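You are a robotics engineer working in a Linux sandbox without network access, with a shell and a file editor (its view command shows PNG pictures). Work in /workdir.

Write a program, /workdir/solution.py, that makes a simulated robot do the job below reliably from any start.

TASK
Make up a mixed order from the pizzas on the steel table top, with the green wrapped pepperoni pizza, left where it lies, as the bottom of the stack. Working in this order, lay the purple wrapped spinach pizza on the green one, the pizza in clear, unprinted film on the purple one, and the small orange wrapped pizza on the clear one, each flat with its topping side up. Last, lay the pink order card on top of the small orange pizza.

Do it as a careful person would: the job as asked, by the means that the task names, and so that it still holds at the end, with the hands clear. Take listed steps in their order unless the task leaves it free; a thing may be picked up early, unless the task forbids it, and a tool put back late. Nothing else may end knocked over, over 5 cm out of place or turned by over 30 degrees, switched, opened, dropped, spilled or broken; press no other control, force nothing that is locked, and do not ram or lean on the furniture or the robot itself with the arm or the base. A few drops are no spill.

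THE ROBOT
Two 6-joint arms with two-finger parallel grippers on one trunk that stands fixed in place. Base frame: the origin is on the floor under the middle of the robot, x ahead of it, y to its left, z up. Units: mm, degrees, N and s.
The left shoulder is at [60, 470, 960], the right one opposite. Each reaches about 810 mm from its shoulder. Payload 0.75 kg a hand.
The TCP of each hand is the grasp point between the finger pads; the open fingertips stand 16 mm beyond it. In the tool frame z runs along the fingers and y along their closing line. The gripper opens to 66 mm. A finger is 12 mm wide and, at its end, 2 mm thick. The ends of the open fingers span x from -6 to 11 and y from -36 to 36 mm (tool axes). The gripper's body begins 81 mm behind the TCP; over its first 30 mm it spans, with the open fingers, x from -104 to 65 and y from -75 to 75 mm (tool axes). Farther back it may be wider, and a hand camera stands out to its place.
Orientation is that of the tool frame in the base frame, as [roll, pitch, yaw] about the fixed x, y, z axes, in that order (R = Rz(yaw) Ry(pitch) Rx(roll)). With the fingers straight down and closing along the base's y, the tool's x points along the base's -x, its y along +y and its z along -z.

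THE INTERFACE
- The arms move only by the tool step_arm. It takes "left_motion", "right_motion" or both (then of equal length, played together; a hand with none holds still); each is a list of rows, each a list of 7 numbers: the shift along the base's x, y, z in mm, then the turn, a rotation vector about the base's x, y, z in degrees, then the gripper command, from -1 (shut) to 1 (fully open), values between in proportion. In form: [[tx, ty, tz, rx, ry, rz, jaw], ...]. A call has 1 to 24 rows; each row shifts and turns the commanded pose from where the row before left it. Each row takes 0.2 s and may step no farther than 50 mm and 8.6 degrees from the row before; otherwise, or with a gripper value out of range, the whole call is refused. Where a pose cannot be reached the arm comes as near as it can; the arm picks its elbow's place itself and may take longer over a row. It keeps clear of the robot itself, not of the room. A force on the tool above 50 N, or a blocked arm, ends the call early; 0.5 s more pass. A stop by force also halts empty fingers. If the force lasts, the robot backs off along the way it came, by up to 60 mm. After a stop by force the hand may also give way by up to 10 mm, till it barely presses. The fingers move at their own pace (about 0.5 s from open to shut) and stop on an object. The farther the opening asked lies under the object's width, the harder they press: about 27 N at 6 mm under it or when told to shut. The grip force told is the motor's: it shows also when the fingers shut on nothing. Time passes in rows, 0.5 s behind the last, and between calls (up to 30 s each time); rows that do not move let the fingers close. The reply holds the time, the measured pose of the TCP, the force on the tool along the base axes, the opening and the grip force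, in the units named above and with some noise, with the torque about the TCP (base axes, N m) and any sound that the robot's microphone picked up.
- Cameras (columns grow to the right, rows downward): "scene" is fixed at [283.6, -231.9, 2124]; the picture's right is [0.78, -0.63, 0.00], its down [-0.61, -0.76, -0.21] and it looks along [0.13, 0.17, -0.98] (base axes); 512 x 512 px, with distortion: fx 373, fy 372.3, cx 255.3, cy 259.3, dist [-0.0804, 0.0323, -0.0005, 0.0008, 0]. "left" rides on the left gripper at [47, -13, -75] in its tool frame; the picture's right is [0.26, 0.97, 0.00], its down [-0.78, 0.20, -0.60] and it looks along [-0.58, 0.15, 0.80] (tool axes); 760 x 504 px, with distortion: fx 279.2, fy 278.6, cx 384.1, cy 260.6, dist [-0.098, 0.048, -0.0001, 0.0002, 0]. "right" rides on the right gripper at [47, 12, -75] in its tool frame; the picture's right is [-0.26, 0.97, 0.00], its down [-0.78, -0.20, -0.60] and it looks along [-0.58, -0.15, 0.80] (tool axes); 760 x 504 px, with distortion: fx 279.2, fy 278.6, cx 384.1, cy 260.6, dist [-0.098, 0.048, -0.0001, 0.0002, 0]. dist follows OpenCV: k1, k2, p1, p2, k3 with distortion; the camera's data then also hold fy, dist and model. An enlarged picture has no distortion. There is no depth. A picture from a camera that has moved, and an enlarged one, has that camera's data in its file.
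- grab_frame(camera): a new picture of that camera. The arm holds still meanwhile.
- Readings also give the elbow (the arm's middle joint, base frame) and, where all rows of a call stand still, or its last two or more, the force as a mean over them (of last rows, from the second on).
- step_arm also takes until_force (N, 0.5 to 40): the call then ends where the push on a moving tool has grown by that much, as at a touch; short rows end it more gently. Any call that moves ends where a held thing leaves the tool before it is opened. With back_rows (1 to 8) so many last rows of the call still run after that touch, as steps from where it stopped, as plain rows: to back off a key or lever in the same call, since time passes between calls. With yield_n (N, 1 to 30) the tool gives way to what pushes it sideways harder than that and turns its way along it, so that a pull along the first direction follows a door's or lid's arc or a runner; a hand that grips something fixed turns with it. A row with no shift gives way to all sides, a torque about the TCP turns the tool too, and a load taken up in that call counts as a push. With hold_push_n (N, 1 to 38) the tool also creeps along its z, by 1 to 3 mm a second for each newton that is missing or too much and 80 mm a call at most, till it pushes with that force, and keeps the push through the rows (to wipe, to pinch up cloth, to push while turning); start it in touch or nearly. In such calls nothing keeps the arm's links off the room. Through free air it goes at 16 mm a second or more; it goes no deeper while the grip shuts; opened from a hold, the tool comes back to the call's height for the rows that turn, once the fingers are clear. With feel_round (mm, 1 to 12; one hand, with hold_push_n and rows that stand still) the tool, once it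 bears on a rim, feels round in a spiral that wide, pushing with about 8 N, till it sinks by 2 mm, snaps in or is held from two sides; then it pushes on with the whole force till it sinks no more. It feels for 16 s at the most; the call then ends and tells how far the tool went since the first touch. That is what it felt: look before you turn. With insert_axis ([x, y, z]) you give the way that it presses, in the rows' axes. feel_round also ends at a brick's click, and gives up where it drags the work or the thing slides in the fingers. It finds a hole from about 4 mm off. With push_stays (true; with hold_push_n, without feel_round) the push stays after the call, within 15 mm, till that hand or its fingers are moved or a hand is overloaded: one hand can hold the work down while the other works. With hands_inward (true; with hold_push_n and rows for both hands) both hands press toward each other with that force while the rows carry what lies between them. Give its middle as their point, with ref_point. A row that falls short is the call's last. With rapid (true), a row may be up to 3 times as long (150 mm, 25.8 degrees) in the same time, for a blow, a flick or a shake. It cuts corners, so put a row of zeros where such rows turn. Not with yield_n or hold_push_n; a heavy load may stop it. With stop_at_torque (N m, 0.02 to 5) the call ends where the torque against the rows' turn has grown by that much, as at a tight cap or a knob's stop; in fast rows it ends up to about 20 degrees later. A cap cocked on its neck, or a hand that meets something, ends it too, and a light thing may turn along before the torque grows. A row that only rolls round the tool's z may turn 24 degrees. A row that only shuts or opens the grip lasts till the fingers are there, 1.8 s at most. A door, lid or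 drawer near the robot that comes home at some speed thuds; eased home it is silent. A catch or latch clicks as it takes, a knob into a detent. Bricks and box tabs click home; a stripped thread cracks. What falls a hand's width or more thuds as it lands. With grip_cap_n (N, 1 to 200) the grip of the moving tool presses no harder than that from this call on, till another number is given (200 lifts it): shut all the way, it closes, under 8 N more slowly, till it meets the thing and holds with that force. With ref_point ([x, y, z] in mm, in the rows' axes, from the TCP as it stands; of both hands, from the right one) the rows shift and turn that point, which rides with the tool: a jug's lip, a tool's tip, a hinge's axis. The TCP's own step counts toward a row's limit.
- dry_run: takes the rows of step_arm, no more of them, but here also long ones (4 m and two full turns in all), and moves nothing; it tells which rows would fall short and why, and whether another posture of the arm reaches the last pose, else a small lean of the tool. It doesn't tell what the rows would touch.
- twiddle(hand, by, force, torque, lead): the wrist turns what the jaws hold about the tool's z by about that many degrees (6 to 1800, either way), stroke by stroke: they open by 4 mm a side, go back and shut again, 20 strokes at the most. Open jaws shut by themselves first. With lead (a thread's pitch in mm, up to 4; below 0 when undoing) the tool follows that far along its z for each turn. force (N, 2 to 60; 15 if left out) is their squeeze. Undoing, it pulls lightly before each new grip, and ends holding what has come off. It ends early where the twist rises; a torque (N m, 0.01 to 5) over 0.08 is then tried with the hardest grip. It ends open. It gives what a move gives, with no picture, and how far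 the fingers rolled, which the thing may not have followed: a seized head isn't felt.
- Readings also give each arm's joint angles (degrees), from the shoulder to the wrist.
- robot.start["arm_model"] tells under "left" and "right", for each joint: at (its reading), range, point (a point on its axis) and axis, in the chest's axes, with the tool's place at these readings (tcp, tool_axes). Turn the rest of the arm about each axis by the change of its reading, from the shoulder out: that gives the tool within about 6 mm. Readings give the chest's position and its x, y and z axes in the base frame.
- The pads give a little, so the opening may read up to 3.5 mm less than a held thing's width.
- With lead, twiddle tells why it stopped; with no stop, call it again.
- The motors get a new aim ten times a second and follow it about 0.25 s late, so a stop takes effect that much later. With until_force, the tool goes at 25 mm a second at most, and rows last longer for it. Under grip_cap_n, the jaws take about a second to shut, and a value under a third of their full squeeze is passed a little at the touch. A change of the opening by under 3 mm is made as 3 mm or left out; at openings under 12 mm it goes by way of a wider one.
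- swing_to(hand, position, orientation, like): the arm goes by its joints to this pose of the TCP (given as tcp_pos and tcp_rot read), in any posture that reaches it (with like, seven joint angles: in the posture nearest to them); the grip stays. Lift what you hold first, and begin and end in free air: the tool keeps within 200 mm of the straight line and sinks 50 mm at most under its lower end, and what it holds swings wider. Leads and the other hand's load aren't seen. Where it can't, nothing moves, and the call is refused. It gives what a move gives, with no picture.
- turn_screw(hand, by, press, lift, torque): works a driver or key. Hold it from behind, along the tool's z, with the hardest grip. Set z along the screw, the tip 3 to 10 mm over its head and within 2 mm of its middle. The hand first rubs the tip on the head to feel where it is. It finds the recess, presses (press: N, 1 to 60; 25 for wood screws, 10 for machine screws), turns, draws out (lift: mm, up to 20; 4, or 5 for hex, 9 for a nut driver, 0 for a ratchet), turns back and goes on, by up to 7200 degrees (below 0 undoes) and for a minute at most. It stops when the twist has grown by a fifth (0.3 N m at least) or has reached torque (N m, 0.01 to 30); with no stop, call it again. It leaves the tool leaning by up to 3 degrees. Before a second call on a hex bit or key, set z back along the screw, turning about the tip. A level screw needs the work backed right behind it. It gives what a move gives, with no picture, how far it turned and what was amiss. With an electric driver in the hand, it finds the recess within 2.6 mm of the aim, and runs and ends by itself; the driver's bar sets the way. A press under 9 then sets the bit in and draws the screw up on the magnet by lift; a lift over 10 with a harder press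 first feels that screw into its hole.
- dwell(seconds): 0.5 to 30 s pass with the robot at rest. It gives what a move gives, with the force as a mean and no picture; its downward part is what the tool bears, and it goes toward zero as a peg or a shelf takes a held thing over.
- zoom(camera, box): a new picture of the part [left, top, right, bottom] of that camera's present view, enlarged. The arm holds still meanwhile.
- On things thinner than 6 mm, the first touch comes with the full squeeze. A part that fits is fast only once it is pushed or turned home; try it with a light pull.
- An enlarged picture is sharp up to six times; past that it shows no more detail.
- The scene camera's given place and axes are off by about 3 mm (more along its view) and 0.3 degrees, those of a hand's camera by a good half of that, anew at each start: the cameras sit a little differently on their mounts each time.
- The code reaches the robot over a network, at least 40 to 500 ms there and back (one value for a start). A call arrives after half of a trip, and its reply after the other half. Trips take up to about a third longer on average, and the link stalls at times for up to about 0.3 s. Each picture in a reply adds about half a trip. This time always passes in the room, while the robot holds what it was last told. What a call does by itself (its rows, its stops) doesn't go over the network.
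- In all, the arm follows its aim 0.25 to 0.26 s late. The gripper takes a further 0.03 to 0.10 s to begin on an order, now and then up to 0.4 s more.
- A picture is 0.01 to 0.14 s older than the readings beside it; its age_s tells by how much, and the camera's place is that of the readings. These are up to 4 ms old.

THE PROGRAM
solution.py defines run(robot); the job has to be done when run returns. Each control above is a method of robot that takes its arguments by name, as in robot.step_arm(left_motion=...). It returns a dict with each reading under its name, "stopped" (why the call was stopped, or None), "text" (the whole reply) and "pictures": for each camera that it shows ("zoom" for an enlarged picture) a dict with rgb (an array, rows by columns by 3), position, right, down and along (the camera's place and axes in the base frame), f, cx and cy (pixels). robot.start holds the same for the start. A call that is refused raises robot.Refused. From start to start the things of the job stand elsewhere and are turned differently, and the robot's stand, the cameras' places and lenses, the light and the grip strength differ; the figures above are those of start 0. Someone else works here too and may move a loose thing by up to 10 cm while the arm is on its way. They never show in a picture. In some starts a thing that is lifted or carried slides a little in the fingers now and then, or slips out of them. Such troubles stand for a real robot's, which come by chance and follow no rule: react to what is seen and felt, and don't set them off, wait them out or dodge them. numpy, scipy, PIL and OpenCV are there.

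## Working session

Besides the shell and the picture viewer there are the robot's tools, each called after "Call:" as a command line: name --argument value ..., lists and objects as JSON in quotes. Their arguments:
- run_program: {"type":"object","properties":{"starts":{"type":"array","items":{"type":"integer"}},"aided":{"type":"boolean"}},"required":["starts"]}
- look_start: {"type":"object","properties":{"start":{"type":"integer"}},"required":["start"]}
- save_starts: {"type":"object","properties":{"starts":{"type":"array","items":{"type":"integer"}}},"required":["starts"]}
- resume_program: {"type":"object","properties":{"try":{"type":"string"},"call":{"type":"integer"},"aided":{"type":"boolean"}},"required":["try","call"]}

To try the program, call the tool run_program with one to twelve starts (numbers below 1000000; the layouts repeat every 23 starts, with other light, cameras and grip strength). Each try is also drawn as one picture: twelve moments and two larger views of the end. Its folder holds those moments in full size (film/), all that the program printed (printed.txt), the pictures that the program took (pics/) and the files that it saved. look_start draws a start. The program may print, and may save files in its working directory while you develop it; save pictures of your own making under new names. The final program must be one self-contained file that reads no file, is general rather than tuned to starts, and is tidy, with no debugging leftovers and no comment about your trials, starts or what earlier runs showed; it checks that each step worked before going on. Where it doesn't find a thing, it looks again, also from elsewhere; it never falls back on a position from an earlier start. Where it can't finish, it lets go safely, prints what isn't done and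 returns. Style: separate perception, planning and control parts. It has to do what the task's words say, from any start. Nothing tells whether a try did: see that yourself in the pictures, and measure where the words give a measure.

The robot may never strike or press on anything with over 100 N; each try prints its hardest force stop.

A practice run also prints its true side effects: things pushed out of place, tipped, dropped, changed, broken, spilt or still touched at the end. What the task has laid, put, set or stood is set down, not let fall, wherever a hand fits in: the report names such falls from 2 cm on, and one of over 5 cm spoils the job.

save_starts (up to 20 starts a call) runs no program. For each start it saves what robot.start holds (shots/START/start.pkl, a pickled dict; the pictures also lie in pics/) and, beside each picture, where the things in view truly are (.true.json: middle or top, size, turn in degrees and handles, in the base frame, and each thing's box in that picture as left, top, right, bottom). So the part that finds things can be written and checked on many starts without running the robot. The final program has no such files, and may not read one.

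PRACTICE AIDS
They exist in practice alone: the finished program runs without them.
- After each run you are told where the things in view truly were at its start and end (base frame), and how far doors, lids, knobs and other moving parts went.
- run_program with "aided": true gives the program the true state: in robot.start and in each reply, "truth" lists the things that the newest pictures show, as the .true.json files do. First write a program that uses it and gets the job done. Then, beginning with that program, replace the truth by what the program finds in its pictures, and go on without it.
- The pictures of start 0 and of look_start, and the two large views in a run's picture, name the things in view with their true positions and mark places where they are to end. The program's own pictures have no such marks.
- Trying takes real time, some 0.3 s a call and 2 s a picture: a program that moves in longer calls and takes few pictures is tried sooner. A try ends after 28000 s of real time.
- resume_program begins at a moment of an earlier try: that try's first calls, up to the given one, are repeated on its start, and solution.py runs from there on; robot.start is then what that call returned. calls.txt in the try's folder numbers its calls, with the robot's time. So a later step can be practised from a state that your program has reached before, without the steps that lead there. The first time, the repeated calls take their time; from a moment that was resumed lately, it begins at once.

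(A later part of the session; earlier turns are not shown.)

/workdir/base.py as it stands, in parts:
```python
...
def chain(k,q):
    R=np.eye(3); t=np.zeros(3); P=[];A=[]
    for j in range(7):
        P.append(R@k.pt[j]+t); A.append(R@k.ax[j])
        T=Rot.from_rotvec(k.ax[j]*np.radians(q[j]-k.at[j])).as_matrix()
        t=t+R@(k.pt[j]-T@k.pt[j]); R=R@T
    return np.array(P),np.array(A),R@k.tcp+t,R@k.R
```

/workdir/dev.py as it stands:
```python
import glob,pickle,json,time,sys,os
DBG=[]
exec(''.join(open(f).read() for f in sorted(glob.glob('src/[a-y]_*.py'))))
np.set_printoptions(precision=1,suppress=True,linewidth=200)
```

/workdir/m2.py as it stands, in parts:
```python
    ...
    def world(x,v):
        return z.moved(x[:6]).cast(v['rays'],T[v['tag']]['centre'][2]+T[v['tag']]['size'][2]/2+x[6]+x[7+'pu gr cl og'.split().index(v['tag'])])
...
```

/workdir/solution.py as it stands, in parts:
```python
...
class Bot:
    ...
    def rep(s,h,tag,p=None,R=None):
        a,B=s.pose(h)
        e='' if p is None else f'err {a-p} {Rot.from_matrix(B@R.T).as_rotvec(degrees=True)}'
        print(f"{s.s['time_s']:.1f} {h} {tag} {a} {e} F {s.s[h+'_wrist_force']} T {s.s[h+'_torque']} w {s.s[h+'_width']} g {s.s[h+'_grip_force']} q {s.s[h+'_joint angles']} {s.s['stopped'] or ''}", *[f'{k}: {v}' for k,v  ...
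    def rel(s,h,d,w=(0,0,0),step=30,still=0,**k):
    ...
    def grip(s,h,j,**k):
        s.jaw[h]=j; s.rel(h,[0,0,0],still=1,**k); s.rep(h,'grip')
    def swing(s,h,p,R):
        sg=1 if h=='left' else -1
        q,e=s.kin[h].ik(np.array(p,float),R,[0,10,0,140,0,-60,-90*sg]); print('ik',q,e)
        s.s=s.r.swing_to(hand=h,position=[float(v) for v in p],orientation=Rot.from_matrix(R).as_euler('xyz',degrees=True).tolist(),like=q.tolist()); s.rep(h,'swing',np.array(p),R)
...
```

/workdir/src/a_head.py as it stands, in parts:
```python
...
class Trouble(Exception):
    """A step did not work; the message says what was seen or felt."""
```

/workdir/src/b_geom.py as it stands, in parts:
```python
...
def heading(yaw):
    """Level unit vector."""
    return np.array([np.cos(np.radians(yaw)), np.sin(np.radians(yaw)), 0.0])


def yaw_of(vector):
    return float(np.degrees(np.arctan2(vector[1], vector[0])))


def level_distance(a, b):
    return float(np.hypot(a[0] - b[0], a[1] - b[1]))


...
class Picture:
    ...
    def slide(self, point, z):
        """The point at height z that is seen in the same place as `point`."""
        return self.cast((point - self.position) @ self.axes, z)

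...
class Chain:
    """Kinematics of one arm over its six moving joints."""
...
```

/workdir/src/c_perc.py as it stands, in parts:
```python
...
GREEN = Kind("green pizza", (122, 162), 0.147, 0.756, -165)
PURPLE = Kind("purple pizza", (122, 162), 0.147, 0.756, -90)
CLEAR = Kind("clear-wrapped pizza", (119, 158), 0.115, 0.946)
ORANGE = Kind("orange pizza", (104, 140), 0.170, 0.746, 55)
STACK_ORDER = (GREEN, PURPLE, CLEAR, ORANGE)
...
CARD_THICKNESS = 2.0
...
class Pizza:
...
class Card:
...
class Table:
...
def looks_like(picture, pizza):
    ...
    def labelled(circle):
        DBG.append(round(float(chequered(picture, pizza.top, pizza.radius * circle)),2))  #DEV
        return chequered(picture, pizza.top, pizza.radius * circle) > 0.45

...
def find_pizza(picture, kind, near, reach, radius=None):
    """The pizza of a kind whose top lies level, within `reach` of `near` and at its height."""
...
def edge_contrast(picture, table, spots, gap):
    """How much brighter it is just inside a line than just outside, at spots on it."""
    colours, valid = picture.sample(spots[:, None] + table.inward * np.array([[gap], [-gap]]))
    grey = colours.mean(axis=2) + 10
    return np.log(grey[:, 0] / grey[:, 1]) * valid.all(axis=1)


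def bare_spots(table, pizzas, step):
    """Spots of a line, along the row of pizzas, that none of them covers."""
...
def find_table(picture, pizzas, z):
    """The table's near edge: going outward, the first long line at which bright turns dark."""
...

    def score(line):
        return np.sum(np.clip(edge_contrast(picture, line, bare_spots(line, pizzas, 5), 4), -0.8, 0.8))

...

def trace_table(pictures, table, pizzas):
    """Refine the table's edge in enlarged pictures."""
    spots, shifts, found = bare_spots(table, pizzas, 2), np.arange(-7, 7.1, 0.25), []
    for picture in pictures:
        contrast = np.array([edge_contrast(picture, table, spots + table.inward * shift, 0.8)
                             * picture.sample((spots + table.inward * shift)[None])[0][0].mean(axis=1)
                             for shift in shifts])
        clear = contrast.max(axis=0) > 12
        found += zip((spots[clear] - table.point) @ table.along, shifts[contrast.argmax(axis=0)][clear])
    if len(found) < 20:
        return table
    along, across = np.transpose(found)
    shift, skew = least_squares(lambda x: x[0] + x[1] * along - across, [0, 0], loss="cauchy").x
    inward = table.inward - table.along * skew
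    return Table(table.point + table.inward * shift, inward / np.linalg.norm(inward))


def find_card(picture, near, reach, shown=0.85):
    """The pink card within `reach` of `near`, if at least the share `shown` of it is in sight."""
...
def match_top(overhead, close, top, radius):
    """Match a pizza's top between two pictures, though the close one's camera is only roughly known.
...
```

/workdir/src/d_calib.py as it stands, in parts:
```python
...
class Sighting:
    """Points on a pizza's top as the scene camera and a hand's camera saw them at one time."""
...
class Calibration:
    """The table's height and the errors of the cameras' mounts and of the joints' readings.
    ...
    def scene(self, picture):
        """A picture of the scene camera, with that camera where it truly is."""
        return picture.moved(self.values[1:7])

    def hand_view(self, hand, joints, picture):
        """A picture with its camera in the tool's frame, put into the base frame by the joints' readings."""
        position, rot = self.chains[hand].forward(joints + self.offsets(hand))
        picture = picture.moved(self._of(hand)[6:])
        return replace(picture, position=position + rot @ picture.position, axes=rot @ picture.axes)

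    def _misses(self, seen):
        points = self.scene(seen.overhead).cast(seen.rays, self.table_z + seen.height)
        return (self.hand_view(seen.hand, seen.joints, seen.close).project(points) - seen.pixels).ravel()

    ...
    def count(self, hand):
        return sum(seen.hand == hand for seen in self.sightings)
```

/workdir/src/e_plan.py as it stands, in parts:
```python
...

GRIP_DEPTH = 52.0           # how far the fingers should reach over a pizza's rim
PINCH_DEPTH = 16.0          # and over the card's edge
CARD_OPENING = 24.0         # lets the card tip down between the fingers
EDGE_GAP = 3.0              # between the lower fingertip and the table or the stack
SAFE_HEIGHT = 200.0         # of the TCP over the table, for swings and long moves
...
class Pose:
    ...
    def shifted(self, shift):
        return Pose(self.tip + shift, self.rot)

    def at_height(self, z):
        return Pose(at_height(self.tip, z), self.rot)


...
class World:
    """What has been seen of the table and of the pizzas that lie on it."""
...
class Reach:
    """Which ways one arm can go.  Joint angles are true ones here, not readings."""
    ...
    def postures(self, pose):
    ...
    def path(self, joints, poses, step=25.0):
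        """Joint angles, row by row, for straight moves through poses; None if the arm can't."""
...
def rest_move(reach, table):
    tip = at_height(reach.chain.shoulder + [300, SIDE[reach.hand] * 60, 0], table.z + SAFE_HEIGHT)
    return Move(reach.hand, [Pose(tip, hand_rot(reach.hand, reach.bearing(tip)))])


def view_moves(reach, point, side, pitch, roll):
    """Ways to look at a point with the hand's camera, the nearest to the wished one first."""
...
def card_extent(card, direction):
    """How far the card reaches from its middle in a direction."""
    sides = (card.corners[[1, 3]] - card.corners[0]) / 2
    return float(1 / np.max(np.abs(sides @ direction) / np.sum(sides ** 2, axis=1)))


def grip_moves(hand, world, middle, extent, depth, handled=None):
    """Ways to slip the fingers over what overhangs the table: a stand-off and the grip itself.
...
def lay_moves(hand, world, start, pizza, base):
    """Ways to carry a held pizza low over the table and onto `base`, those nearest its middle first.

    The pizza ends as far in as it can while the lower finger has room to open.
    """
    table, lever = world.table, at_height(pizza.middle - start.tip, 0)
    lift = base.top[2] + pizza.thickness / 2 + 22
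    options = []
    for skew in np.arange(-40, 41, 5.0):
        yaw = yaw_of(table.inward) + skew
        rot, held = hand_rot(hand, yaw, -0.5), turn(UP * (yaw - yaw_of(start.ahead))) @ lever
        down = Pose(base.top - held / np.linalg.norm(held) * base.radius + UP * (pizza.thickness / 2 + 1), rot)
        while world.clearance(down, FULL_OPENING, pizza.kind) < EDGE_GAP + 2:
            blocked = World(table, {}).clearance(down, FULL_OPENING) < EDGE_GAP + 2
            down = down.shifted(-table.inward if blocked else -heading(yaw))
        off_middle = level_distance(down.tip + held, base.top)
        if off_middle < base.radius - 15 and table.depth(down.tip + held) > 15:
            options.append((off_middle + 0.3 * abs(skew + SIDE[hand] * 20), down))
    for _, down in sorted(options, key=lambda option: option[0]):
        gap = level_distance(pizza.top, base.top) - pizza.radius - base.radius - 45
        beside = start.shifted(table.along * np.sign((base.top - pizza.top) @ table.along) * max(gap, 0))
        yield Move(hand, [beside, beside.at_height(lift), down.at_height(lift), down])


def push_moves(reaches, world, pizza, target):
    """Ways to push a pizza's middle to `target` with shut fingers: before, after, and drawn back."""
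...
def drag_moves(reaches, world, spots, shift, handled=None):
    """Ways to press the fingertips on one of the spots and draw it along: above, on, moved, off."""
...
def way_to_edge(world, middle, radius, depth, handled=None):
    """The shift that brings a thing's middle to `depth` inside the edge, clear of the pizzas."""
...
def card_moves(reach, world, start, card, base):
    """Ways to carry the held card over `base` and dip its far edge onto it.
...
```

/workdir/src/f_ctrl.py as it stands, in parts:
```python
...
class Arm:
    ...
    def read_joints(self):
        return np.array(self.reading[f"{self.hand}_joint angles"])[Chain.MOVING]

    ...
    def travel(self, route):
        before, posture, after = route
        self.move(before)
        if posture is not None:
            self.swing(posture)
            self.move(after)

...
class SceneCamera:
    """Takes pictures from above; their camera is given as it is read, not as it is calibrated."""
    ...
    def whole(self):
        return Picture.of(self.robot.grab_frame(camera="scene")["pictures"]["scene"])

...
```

```bash
cd /workdir; python3 - <<'E'
s=open('src/c_perc.py').read()
s=s.replace("circle) > 0.45","circle) > 0.55")
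a=s.index('    def score(line):'); b=s.index('def trace_table')
s=s[:a]+'''    def contrast(line):
        return np.clip(edge_contrast(picture, line, bare_spots(line, pizzas, 5), 4), -0.8, 0.8)

    lines = [[Table(row - heading(yaw) * back, heading(yaw)) for back in np.arange(20, 230, 2.0)]
             for yaw in np.arange(-14, 14.1, 0.4)]
    parallels = max(lines, key=lambda parallels: max(contrast(line).sum() for line in parallels))
    scores = [contrast(line).mean() for line in parallels]
    found = signal.find_peaks(scores, height=max(0.08, 0.45 * max(scores)), distance=10)[0]
    DBG.append([(int(i*2+20),round(float(scores[i]),2)) for i in signal.find_peaks(scores,height=.05,distance=10)[0]])  #DEV
    return parallels[found[0]] if len(found) else None


'''+s[b:]
open('src/c_perc.py','w').write(s)
s=open('src/e_plan.py').read()
s=s.replace("GRIP_DEPTH = 52.0           # how far the fingers should reach over a pizza's rim\nPINCH_DEPTH = 16.0          # and over the card's edge","GRIP_SHARE = 0.35           # how far the fingers should reach over a pizza's rim, of its radius\nPINCH_DEPTH = 16.0          # how far they should reach over the card's edge")
s=s.replace("table.depth(down.tip + held) > 15","table.depth((down.tip + held + base.top) / 2) > 12")
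open('src/e_plan.py','w').write(s)
E
python3 p2.py | sed 's/^\([0-9]*\):.*\]\[(/\1 [(/' | cut -c1-70
cat > src/g_job.py <<'E'
# ------------------------------------------------------------------ the job

PIZZA_WEIGHT = 4.2          # N
CENTRED = 10.0              # a pizza this near the middle of the one below needs no more pushing
# For the calibration: the pizza's place in the row, counted from the hand's side, then the
# hand's yaw outward from the arm's line, its pitch and its roll.
CALIBRATION_VIEWS = ((0, 0, 5, 0), (0, 25, 25, -30), (0, 20, 0, 50), (1, 35, 30, 40), (1, 15, 0, 0), (2, 30, 5, 0))


class Job:
    def __init__(self, robot):
        self.robot = robot
        self.calibration = Calibration({hand: Chain(robot.start, hand) for hand in HANDS})
        self.arms = {hand: Arm(robot, hand, self.calibration) for hand in HANDS}
        self.camera = SceneCamera(robot)
        self.world = World(Table(np.array([500, 0, WORKTOP_HEIGHT]), heading(0)), {})
        self.card = None
        self.busy = None        # the arm that is away from its rest
        self.way_back = []      # poses that lead a held thing back to where it was taken

    # -------- looking

    def zoom(self, centre, reach):
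        return self.calibration.scene(self.camera.zoom(centre, reach))

    def overview(self):
        return self.calibration.scene(self.camera.whole())

    def glance(self, pizza, reach=45):
        """The pizza, if it is within `reach` of where it is expected."""
        picture = self.zoom(pizza.top, pizza.radius + reach + 10)
        return dev_seen(  #DEV
            find_pizza(picture, pizza.kind, pizza.top, reach, pizza.radius))  #DEV
        return find_pizza(picture, pizza.kind, pizza.top, reach, pizza.radius)

    def search(self, picture, kind, floor):
        """A pizza anywhere over the table, taken to lie at the height `floor`."""
        known = self.world.pizzas.get(kind)
        top = floor + kind.thickness * (known.radius if known else np.mean(kind.radii))
        return find_pizza(picture, kind, np.array([700, 0, top]), (300, 800), known and known.radius)

    def find_row(self):
        """Find the four pizzas and the table's edge."""
        z, picture, pizzas, zooms = self.calibration.table_z, self.overview(), {}, []
        for kind in STACK_ORDER:
            pizza = self.search(picture, kind, z)
            if pizza:
                zooms.append(self.zoom(pizza.top, pizza.radius + 60))
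                pizza = find_pizza(zooms[-1], kind, at_height(pizza.top, z + pizza.thickness), 30, pizza.radius)
            if pizza is None:
                raise Trouble(f"the {kind.name} isn't to be seen")
            pizzas[kind] = pizza
            dev_seen(pizza)  #DEV
        table = find_table(picture, list(pizzas.values()), z)
        if table is None:
            raise Trouble("the table's edge isn't to be seen")
        self.world = World(trace_table(zooms, table, list(pizzas.values())), pizzas)

    def look_at(self, hand, point, side=15, pitch=10, roll=0):
        """Point a hand's camera at a point; returns the arm, or None if it can't get there."""
        move = self.approach(view_moves(self.arms[hand].reach, point, side, pitch, roll), FULL_OPENING)
        return move and self.arms[hand]

    def calibrate(self, hand):
        """Look at the pizzas from several postures, and fit the calibration to what is seen."""
        for place, side, pitch, roll in CALIBRATION_VIEWS:
            pizza = sorted(self.world.pizzas.values(), key=lambda pizza: -SIDE[hand] * pizza.top[1])[place]
            arm = self.look_at(hand, pizza.top, side, pitch, roll)
            if arm is None:
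                continue
            top = at_height(pizza.top, self.calibration.table_z + pizza.thickness)
            raw, close = self.camera.zoom(top, pizza.radius + 30), arm.picture()
            overhead = self.calibration.scene(raw)
            pizza = find_pizza(overhead, pizza.kind, top, 110, pizza.radius)
            matched = pizza and match_top(overhead, self.calibration.hand_view(hand, arm.read_joints, close),
                                          pizza.top, pizza.radius)
            print('view', hand, place, pizza and pizza.kind.name, matched and len(matched[0]))  #DEV
            if matched:
                self.world.pizzas[pizza.kind] = pizza
                rays = (matched[0] - overhead.position) @ overhead.axes
                self.calibration.add(Sighting(hand, arm.read_joints, raw, rays, close, matched[1], pizza.thickness))
        if self.calibration.count(hand) < 3:
            raise Trouble(f"the {hand} camera's pictures don't match those from above")

    def survey(self):
        for arm in self.arms.values():
            if not arm.command_known:
                arm.swing(arm.reach.postures(rest_move(arm.reach, self.world.table).poses[0])[0])
        self.find_row()
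        for hand in reversed(HANDS):
            if self.calibration.count(hand) < 3:
                self.calibrate(hand)
        self.rest()
        self.find_row()
        dev_calib(self)  #DEV
        return True

    def locate(self, kind, base):
        """Find a pizza, on the table or on `base`, and note where it is."""
        known = self.world.pizzas[kind]
        pizza = self.glance(known)
        if pizza is None:
            self.rest()
            picture = self.overview()
            pizza = self.search(picture, kind, self.world.table.z) or self.search(picture, kind, base.top[2])
            pizza = pizza and self.glance(replace(pizza, radius=known.radius))
        if pizza is None:
            raise Trouble(f"the {kind.name} isn't to be seen")
        floor = base.top[2] if level_distance(pizza.top, base.top) < base.radius else self.world.table.z
        top = self.calibration.scene(self.camera.frame).slide(pizza.top, floor + known.thickness)
        self.world.pizzas[kind] = replace(known, top=top)
        return self.world.pizzas[kind]

    def follow(self, kind):
        """Note where the stack's top pizza is now; a covered one stays as it was last seen."""
        known = self.world.pizzas[kind]
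        seen = self.glance(known, 110)
        if seen:
            self.world.pizzas[kind] = replace(known, top=seen.top)
        return self.world.pizzas[kind]

    def glance_card(self, near):
        return dev_seen(  #DEV
            find_card(self.zoom(near, 130), near, 50))  #DEV
        return find_card(self.zoom(near, 130), near, 50)

    def locate_card(self, base):
        """Find the card, on the table or on `base`, and note where it is."""
        card = self.card and self.glance_card(self.card.middle)
        if card is None:
            self.rest()
            card = find_card(self.overview(), np.array([700, 0, self.world.table.z]), (300, 800), 0.6)
            card = card and self.glance_card(card.middle)
        if card is None:
            raise Trouble("the card isn't to be seen")
        floor = base.top[2] if level_distance(card.middle, base.top) < base.radius else self.world.table.z
        self.card = Card(self.calibration.scene(self.camera.frame).slide(card.corners, floor + CARD_THICKNESS))
        return self.card

    # -------- moving

    def approach(self, moves, opening):
        """Take a hand to the beginning of the first move that can be made, and return that move."""
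        for move in moves:
            arm = self.arms[move.hand]
            route = arm.reach.route(arm.joints, move.poses, self.world)
            if route:
                if self.busy is not arm:
                    self.rest()
                self.busy = arm
                arm.grip(opening)
                arm.travel(route)
                return move
        return None

    def rest(self):
        if self.busy:
            self.approach([rest_move(self.busy.reach, self.world.table)], FULL_OPENING)
            self.busy = None

    def reaches(self, point):
        """Both arms' reaches, the one nearer to the point first."""
        return sorted((arm.reach for arm in self.arms.values()),
                      key=lambda reach: level_distance(point, reach.chain.shoulder))

    def let_go(self):
        """After trouble: put back what is still held, and take the hand clear."""
        arm, way_back, self.way_back = self.busy, self.way_back, []
        if arm is None:
            return
        if way_back and arm.width > 6:
            arm.move(way_back, 12, free=False)
        arm.load = (0.0, 0.0)
        arm.grip(FULL_OPENING)
        for back in (75, 60, 40, 20, 0):
            out = arm.pose.shifted(-arm.pose.ahead * back)
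            way = [out, out.at_height(self.world.table.z + SAFE_HEIGHT)]
            if arm.reach.path(arm.joints, way):
                arm.move(way, 15, free=False)
                break
        arm.swing(arm.reach.postures(rest_move(arm.reach, self.world.table).poses[0])[0])
        self.busy = None

    def drag(self, spots, shift, force, handled=None):
        """Press the fingertips on a thing and slide it."""
        move = self.approach(drag_moves(self.reaches(spots[0]), self.world, spots, shift, handled), 14)
        if move is None:
            raise Trouble("no arm reaches it")
        arm, (_, on, moved, off) = self.busy, move.poses
        arm.move([on], 5, free=False)
        arm.load = (-force, TIP)
        arm.move([on, on, moved], 6, free=False)
        arm.load = (0.0, 0.0)
        arm.move([arm.pose, arm.pose.at_height(off.tip[2])], 8, free=False)

    def pull(self, arm, distance):
        """Draw a gripped thing farther over the edge, and let go of it."""
        arm.move([arm.pose.shifted(-self.world.table.inward * distance)], 4, free=False)
        arm.grip(FULL_OPENING)

    # -------- the pizzas

    def stack_pizza(self, kind):
        """Do the next thing toward having a pizza on the stack; True once it is seen there."""
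        base = self.follow(STACK_ORDER[STACK_ORDER.index(kind) - 1])
        pizza = self.locate(kind, base)
        off_middle = level_distance(pizza.top, base.top)
        print('== pizza', kind.name, 'off %.0f overhang %.0f' % (off_middle, pizza.radius - self.world.table.depth(pizza.top)))  #DEV
        if off_middle < CENTRED:
            return True
        if off_middle < base.radius:
            self.centre(pizza, base)
        elif self.take_pizza(pizza):
            self.lay_pizza(pizza, base)
        return False

    def centre(self, pizza, base):
        reaches = sorted(self.reaches(pizza.top), key=lambda reach: self.arms[reach.hand] is not self.busy)
        move = self.approach(push_moves(reaches, self.world, pizza, base.top), 0)
        if move is None:
            raise Trouble("no arm can push it to the middle")
        self.busy.move(move.poses[1:2], 5, free=False)
        self.world.pizzas[pizza.kind] = replace(pizza, top=at_height(base.top, pizza.top[2]))
        self.busy.move(move.poses[2:], 12)

    def take_pizza(self, pizza):
        """Clamp a pizza's rim; False if it had moved, or first had to come farther over the edge."""
        table, wanted = self.world.table, GRIP_SHARE * pizza.radius
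        move = self.approach((move for reach in self.reaches(pizza.top)
                              for move in grip_moves(reach.hand, self.world, pizza.middle + UP,
                                                     lambda _: pizza.radius, wanted, pizza.kind)
                              if move.depth > 14), FULL_OPENING)
        if move is None:
            shift = way_to_edge(self.world, pizza.top, pizza.radius, pizza.radius - wanted - EDGE_GAP, pizza.kind)
            self.drag([pizza.top + heading(yaw_of(shift)) * (pizza.radius - wanted - 25)], shift, 12, pizza.kind)
            return False
        arm, (ready, grip) = self.busy, move.poses
        seen = self.glance(pizza)
        if seen is None or level_distance(seen.top, pizza.top) > 5:
            return False
        arm.move([grip], 8, free=False)
        arm.grip(0)
        dev_truth(self, 'gripped depth %.0f width %.1f of %.1f force %.1f' % (move.depth, arm.width, pizza.thickness, arm.reading[arm.hand + '_grip_force']))  #DEV
        if abs(arm.width - pizza.thickness) > 7:
            raise Trouble(f"the fingers closed to {arm.width:.0f} mm, not on the {pizza.kind.name}")
        if move.depth > wanted - 6:
            return True
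        self.pull(arm, wanted - move.depth)
        arm.move([arm.pose.shifted(-grip.ahead * (move.depth + 12))], 12)
        return False

    def held_pizza(self, arm, pizza, place, width):
        """The pizza as it is seen in the hand, where it was at `place`, if it is still held well."""
        pose = arm.pose
        seen = self.glance(replace(pizza, top=at_height(pose.tip + pose.rot @ place, pose.tip[2] + pizza.thickness / 2 - 1)), 70)
        print('held: width %.1f -> %.1f' % (width, arm.width), seen and (seen.top - pose.tip) @ pose.rot - place)  #DEV
        if seen is None or arm.width < 6:
            raise Trouble(f"the {pizza.kind.name} isn't in the hand")
        if arm.width > width + 3 or pizza.radius - level_distance(seen.top, pose.tip) < 20:
            raise Trouble(f"the {pizza.kind.name} has slid in the fingers")
        return replace(pizza, top=seen.top)

    def lay_pizza(self, pizza, base):
        arm = self.busy
        taken, width = arm.pose, arm.width
        place = (pizza.top - taken.tip) @ taken.rot
        lifted = taken.shifted(UP * 18)
        self.way_back = [lifted, taken]
        arm.load = (PIZZA_WEIGHT, place[2] + TIP)
        arm.move([lifted], 5, free=False)
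        pizza = self.held_pizza(arm, pizza, place, width)
        place = (pizza.top - arm.pose.tip) @ arm.pose.rot
        beside = self.plan_lay(arm, pizza, base)[0]
        arm.move([beside], 20)
        base = self.follow(base.kind)
        beside, raised, above, _ = self.plan_lay(arm, pizza, base)
        self.way_back = [raised, beside, lifted, taken]
        arm.move([raised, above], 15)
        pizza = self.held_pizza(arm, pizza, place, width)
        place = (pizza.top - arm.pose.tip) @ arm.pose.rot
        above, down = self.plan_lay(arm, pizza, base)[2:]
        arm.move([above, down], 4, free=False)
        dev_truth(self, 'down')  #DEV
        self.way_back, arm.load = [], (0.0, 0.0)
        arm.grip(pizza.thickness + 10)
        arm.grip(FULL_OPENING)
        self.world.pizzas[pizza.kind] = replace(
            pizza, top=at_height(down.tip + down.rot @ place, base.top[2] + pizza.thickness))
        arm.move([down.shifted(-down.ahead * (pizza.radius - place[2] + 18))], 10, free=False)

    def plan_lay(self, arm, pizza, base):
        for move in lay_moves(arm.hand, self.world, arm.pose, pizza, base):
            if arm.reach.path(arm.joints, move.poses):
                return move.poses
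        raise Trouble("the stack is out of the arm's reach")

    # -------- the card

    def place_card(self):
        """Do the next thing toward having the card on the stack; True once it is seen there."""
        base = self.follow(ORANGE)
        card = self.locate_card(base)
        print('== card off %.0f overhang %.1f' % (level_distance(card.middle, base.top), -self.world.table.depth(card.corners).min()))  #DEV
        if level_distance(card.middle, base.top) < 0.6 * base.radius:
            return True
        if self.take_card(card):
            self.lay_card(card, base)
        return False

    def take_card(self, card):
        """Pinch the card's edge; False if it had moved, or first had to come farther over the edge."""
        table = self.world.table
        move = self.approach((move for reach in self.reaches(card.middle)
                              for move in grip_moves(reach.hand, self.world, card.middle,
                                                     lambda way: card_extent(card, way), PINCH_DEPTH)
                              if move.depth > 10), FULL_OPENING)
        if move is None:
            depth = card_extent(card, table.inward) - PINCH_DEPTH - EDGE_GAP - 1
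            self.drag([card.middle + table.inward * 8], way_to_edge(self.world, card.middle, 75, depth), 5)
            return False
        seen = self.glance_card(card.middle)
        if seen is None or level_distance(seen.middle, card.middle) > 4:
            return False
        self.busy.move(move.poses[1:], 6, free=False)
        self.busy.grip(0)
        dev_truth(self, 'pinched depth %.0f width %.1f' % (move.depth, self.busy.width))  #DEV
        return True

    def lay_card(self, card, base):
        arm = self.busy
        arm.move([arm.pose.shifted(UP * 12 + self.world.table.inward * 25)], 6, free=False)
        seen = self.glance_card(at_height(card.middle + self.world.table.inward * 25, arm.pose.tip[2]))
        if seen is None or level_distance(seen.middle, card.middle) < 12:
            raise Trouble("the card didn't come along with the hand")
        move = next((move for move in card_moves(arm.reach, self.world, arm.pose, seen, base)
                     if arm.reach.path(arm.joints, move.poses)), None)
        if move is None:
            raise Trouble("the stack's top is out of the arm's reach")
        *carry, dip, down, out, up = move.poses
        arm.move(carry, 18)
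        arm.move([dip], 5, free=False)
        dev_truth(self, 'dip', arm.hand)  #DEV
        arm.grip(CARD_OPENING)
        dev_truth(self, 'opened')  #DEV
        arm.move([down], 4, free=False)
        dev_truth(self, 'down', arm.hand)  #DEV
        arm.move([out, up], 6, free=False)
        self.card = None

    # -------- the whole

    def work_at(self, step):
        """Repeat a step until it sees its work done; after trouble, clear up and begin it anew."""
        troubles = 0
        for _ in range(14):
            try:
                if step():
                    return
            except (Trouble, self.robot.Refused) as trouble:
                print(f"Trouble: {trouble}")
                dev_truth(self, 'trouble', 'scene')  #DEV
                self.let_go()
                troubles += 1
                if troubles > 3:
                    raise
        raise Trouble("too many attempts")


def run(robot):
    dev_start(robot)  #DEV
    job = Job(robot)
    steps = [("find the pizzas and the table", job.survey)]
    for base, kind in zip(STACK_ORDER, STACK_ORDER[1:]):
        steps.append((f"lay the {kind.name} on the {base.name}", lambda kind=kind: job.stack_pizza(kind)))
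    steps.append(("lay the order card on the orange pizza", job.place_card))
    try:
        while steps:
            job.work_at(steps[0][1])
            print(f"Done: {steps.pop(0)[0]}.")
        job.rest()
    except (Trouble, robot.Refused) as trouble:
        print(f"Stopped, as {trouble}. Not done: {'; '.join(name for name, _ in steps)}.")
    finally:  #DEV
        dev_end(job)  #DEV
E
cat > devhooks.py <<'E'


import pickle, builtins
np.set_printoptions(precision=1, suppress=True, linewidth=200)
DBG, LOG, DEV = [], [], {}
def print(*a):
    with open('dev.txt', 'a') as f: builtins.print(*a, file=f)
    if str(a[0]).startswith(('Trouble', 'Stopped', '!')): builtins.print(*a)
def dev_start(robot):
    DEV['robot'] = robot; DEV['aided'] = 'truth' in robot.start
    pickle.dump(robot.start, open('start.pkl', 'wb'))
def dev_true():
    return DEV['robot'].dry_run(left_motion=[[0, 0, 0, 0, 0, 0, 1]]).get('truth', []) if DEV['aided'] else []
def dev_move(arm, goal, free):
    p = arm.pose; r = arm.reading
    ex = {k: v for k, v in r.items() if k not in DEV['robot'].start and 'allow' not in k}
    print('  %.0f %s %s' % (r['time_s'], arm.hand[0], str(free)[0]), goal.tip.round(), 'err', p.tip - goal.tip, 'q', arm.read_joints.round().astype(int), 'w', arm.width, ex or '')
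    if 'heard' in ex: print('! heard', ex['heard'], r['time_s'])
def dev_seen(x):
    if x is None: print('seen nothing', DBG[-3:]); return x
    T = dev_true(); name = 'card' if isinstance(x, Card) else x.kind.name
    T = [t for t in T if t['name'].split()[0] == {'card': 'order', 'clea': 'clear-wrapped', 'oran': 'small'}.get(name[:4], 'wrapped')]
    t = min(T, key=lambda t: np.linalg.norm(x.middle - t['centre']), default=None)
    print('seen', name, x.middle, '' if name == 'card' else 'R %.1f' % x.radius, DBG[-1][1:3], t and ('err', (x.middle - t['centre']).round(1).tolist(), t['size'][0] / 2, 'tilt', t['tilt']))
    return x
def dev_truth(job, tag, cam=None):
    if cam: job.robot.grab_frame(camera=cam)
    tip = job.busy.pose.tip if job.busy else np.zeros(3)
    print(tag, tip, [(t['name'][:5], t['centre'], t['yaw'], t['tilt']) for t in dev_true() if tag == 'trouble' or level_distance(t['centre'], tip) < 170])
    if tag == 'trouble' and job.busy: print(job.busy.reading['text'][-400:])
def dev_calib(job):
    c = job.calibration
    print('calib', c.values[:7], c.values[7:19], c.values[19:], [round(float(np.std(c._misses(s))), 2) for s in c.sightings])
    print('table', job.world.table.point, yaw_of(job.world.table.inward))
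def dev_end(job):
    job.robot.zoom(camera='scene', box=[0, 0, 512, 512]) if GREEN not in job.world.pizzas else job.zoom(job.world.pizzas[GREEN].top, 260)
    pickle.dump(LOG, open('log.pkl', 'wb'))
    pickle.dump(dict(values=job.calibration.values, sight=[{k: (dict(vars(v), rgb=None) if isinstance(v, Picture) else v) for k, v in vars(s).items()} for s in job.calibration.sightings]), open('calib.pkl', 'wb'))
E
cat > build.sh <<'E'
#!/bin/sh
cd /workdir
if [ "$1" = final ]; then cat src/[a-y]_*.py | grep -v '#DEV$' > solution.py; else cat src/[a-y]_*.py devhooks.py $2 > solution.py; fi
python3 -m py_compile solution.py; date
E
chmod +x build.sh; ./build.sh
cat > t1.py <<'E'
exec(open('dev.py').read())
for s in sorted(int(s) for s in os.listdir('shots')):
    st=pickle.load(open(f'shots/{s}/start.pkl','rb')); T=json.load(open(f'shots/{s}/pics/000_scene.true.json'))['things']
    cal=Calibration({h:Chain(st,h) for h in HANDS}); Rr={h:Reach(h,cal) for h in HANDS}
    P={k:Pizza(k,at_height(t['centre'],t['foot_top_z'][1]),t['size'][0]/2) for k,t in zip((PURPLE,GREEN,CLEAR,ORANGE),T)}
    n=heading(T[4]['yaw']+90); tb=Table(at_height(T[4]['centre']-n*30,T[0]['foot_top_z'][0]),n); W=World(tb,P)
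    Q={h:Rr[h].postures(rest_move(Rr[h],tb).poses[0])[0] for h in HANDS}; o=f'{s}:'; t0=time.time()
    def app(moves,tag):
        global o
        for i,m in enumerate(moves):
            r=Rr[m.hand].route(Q[m.hand],m.poses,W)
            if r:
                p=Rr[m.hand].path(Q[m.hand],r[0]); assert p,tag
                q=p[-1] if r[1] is None else r[1]
                Q[m.hand]=Rr[m.hand].path(q,m.poses)[-1]; o+=f" {tag}{m.hand[0]}{i}{'S' if r[1] is not None else ''}"; return m
        o+=f' {tag}:NONE'
    for h in HANDS:
        for place,side,pitch,roll in CALIBRATION_VIEWS:
            app(view_moves(Rr[h],sorted(P.values(),key=lambda p:-SIDE[h]*p.top[1])[place].top,side,pitch,roll),'v')
        app([rest_move(Rr[h],tb)],'rest')
    for b,k in zip(STACK_ORDER,STACK_ORDER[1:]):
        h='right' if k is ORANGE else 'left'; p=P[k]; p.top=p.top-n*max(0,tb.depth(p.top)-.65*p.radius+3)
        m=app(grip_moves(h,W,p.middle,lambda _:p.radius,.35*p.radius,k),'| g')
        for i,m2 in enumerate(lay_moves(h,W,m.poses[1].shifted(UP*18),p,P[b])):
            pa=Rr[h].path(Q[h],m2.poses)
            if pa: break
        d=m2.poses[-1]; o+=f' lay{i} {yaw_of(d.ahead):.0f}'; p.top=at_height(d.tip+d.ahead*(p.radius-m.depth),P[b].top[2]+p.thickness)
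        Q[h]=Rr[h].path(pa[-1],[d.shifted(-d.ahead*70)])[-1]
        app(push_moves([Rr[h]],W,p,P[b].top),'push'); p.top=at_height(P[b].top,p.top[2])
    app([rest_move(Rr[h],tb)],'rest')
    c=Card(np.array([T[4]['centre']+n*38*a+tb.along*63*b for a,b in((1,1),(1,-1),(-1,-1),(-1,1))]))
    app(drag_moves([Rr[h]],W,[c.middle],-n*12),'| drag'); c.corners-=n*12
    m=app(grip_moves(h,W,c.middle,lambda w:card_extent(c,w),16),'g')
    for i,m2 in enumerate(card_moves(Rr[h],W,m.poses[1],c,P[ORANGE])):
        pa=Rr[h].path(Q[h],m2.poses)
        if pa: break
    print(o,'card',i,pa and pa[-1].round(),'%.0fs'%(time.time()-t0))
E
python3 t1.py
```

```text
0 [(76, 0.45), (130, 0.27)] | edge 0.6 -10.2 [ 4.  -2.5 -1. ] [54, 57,
1 [(28, 0.12), (82, 0.45), (122, 0.36)] | edge 0.0 -15.5 [-1.2  5.7 -2
2 [(82, 0.61)] | edge -0.8 -5.9 [-1.7 -3.8 -2. ] [48, 50, 41, 39]
5 [(24, 0.23), (90, 0.7)] | edge -0.8 -2.9 [-5.4 -7.8 -2. ] [58, 55, 5
6 [(72, 0.7)] | edge -0.8 -2.0 [  2.6 -12.6  -1. ] [60, 56, 113, 36]
7 [(22, 0.28), (84, 0.62)] | edge -0.6 -67.3 [-9.8  1.5 -2. ] [101, 11
8 [(78, 0.48), (200, 0.05)] | edge -0.2 -2.8 [ 5.8 -9.2 -1. ] [53, 52,
9 [(22, 0.18), (84, 0.54)] | edge 0.0 -7.2 [-3.1 -4.2 -1. ] [50, 46, 4
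12 [(84, 0.59)] | edge -0.4 -1.8 [-1.3  1.3 -2. ] [47, 49, 40, 37]
13 [(70, 0.69)] | edge 0.0 -4.2 [ 9.  -6.8 -2. ] [53, 48, 97, 41]
14 [(28, 0.21), (90, 0.53), (216, 0.05)] | edge -0.6 -4.9 [-0.5 -4.9 -
15 [(22, 0.24), (88, 0.55), (206, 0.05)] | edge -0.6 -2.8 [-2.2 -3.7 -
16 [(82, 0.51)] | edge -0.6 -5.2 [ -7.5 -20.   -2. ] [48, 49, 46, 37]
18 [(76, 0.42), (134, 0.07), (194, 0.06)] | edge -0.6 -2.4 [  6.5 -26.
19 [(24, 0.11), (86, 0.67), (220, 0.33)] | edge 0.4 -4.4 [ 1.8 -1.2 -2
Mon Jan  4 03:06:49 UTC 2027Traceback (most recent call last):
  File "/workdir/t1.py", line 28, in <module>
    Q[h]=Rr[h].path(pa[-1],[d.shifted(-d.ahead*70)])[-1]
                    ~~^^^^
TypeError: 'NoneType' object is not subscriptable
```

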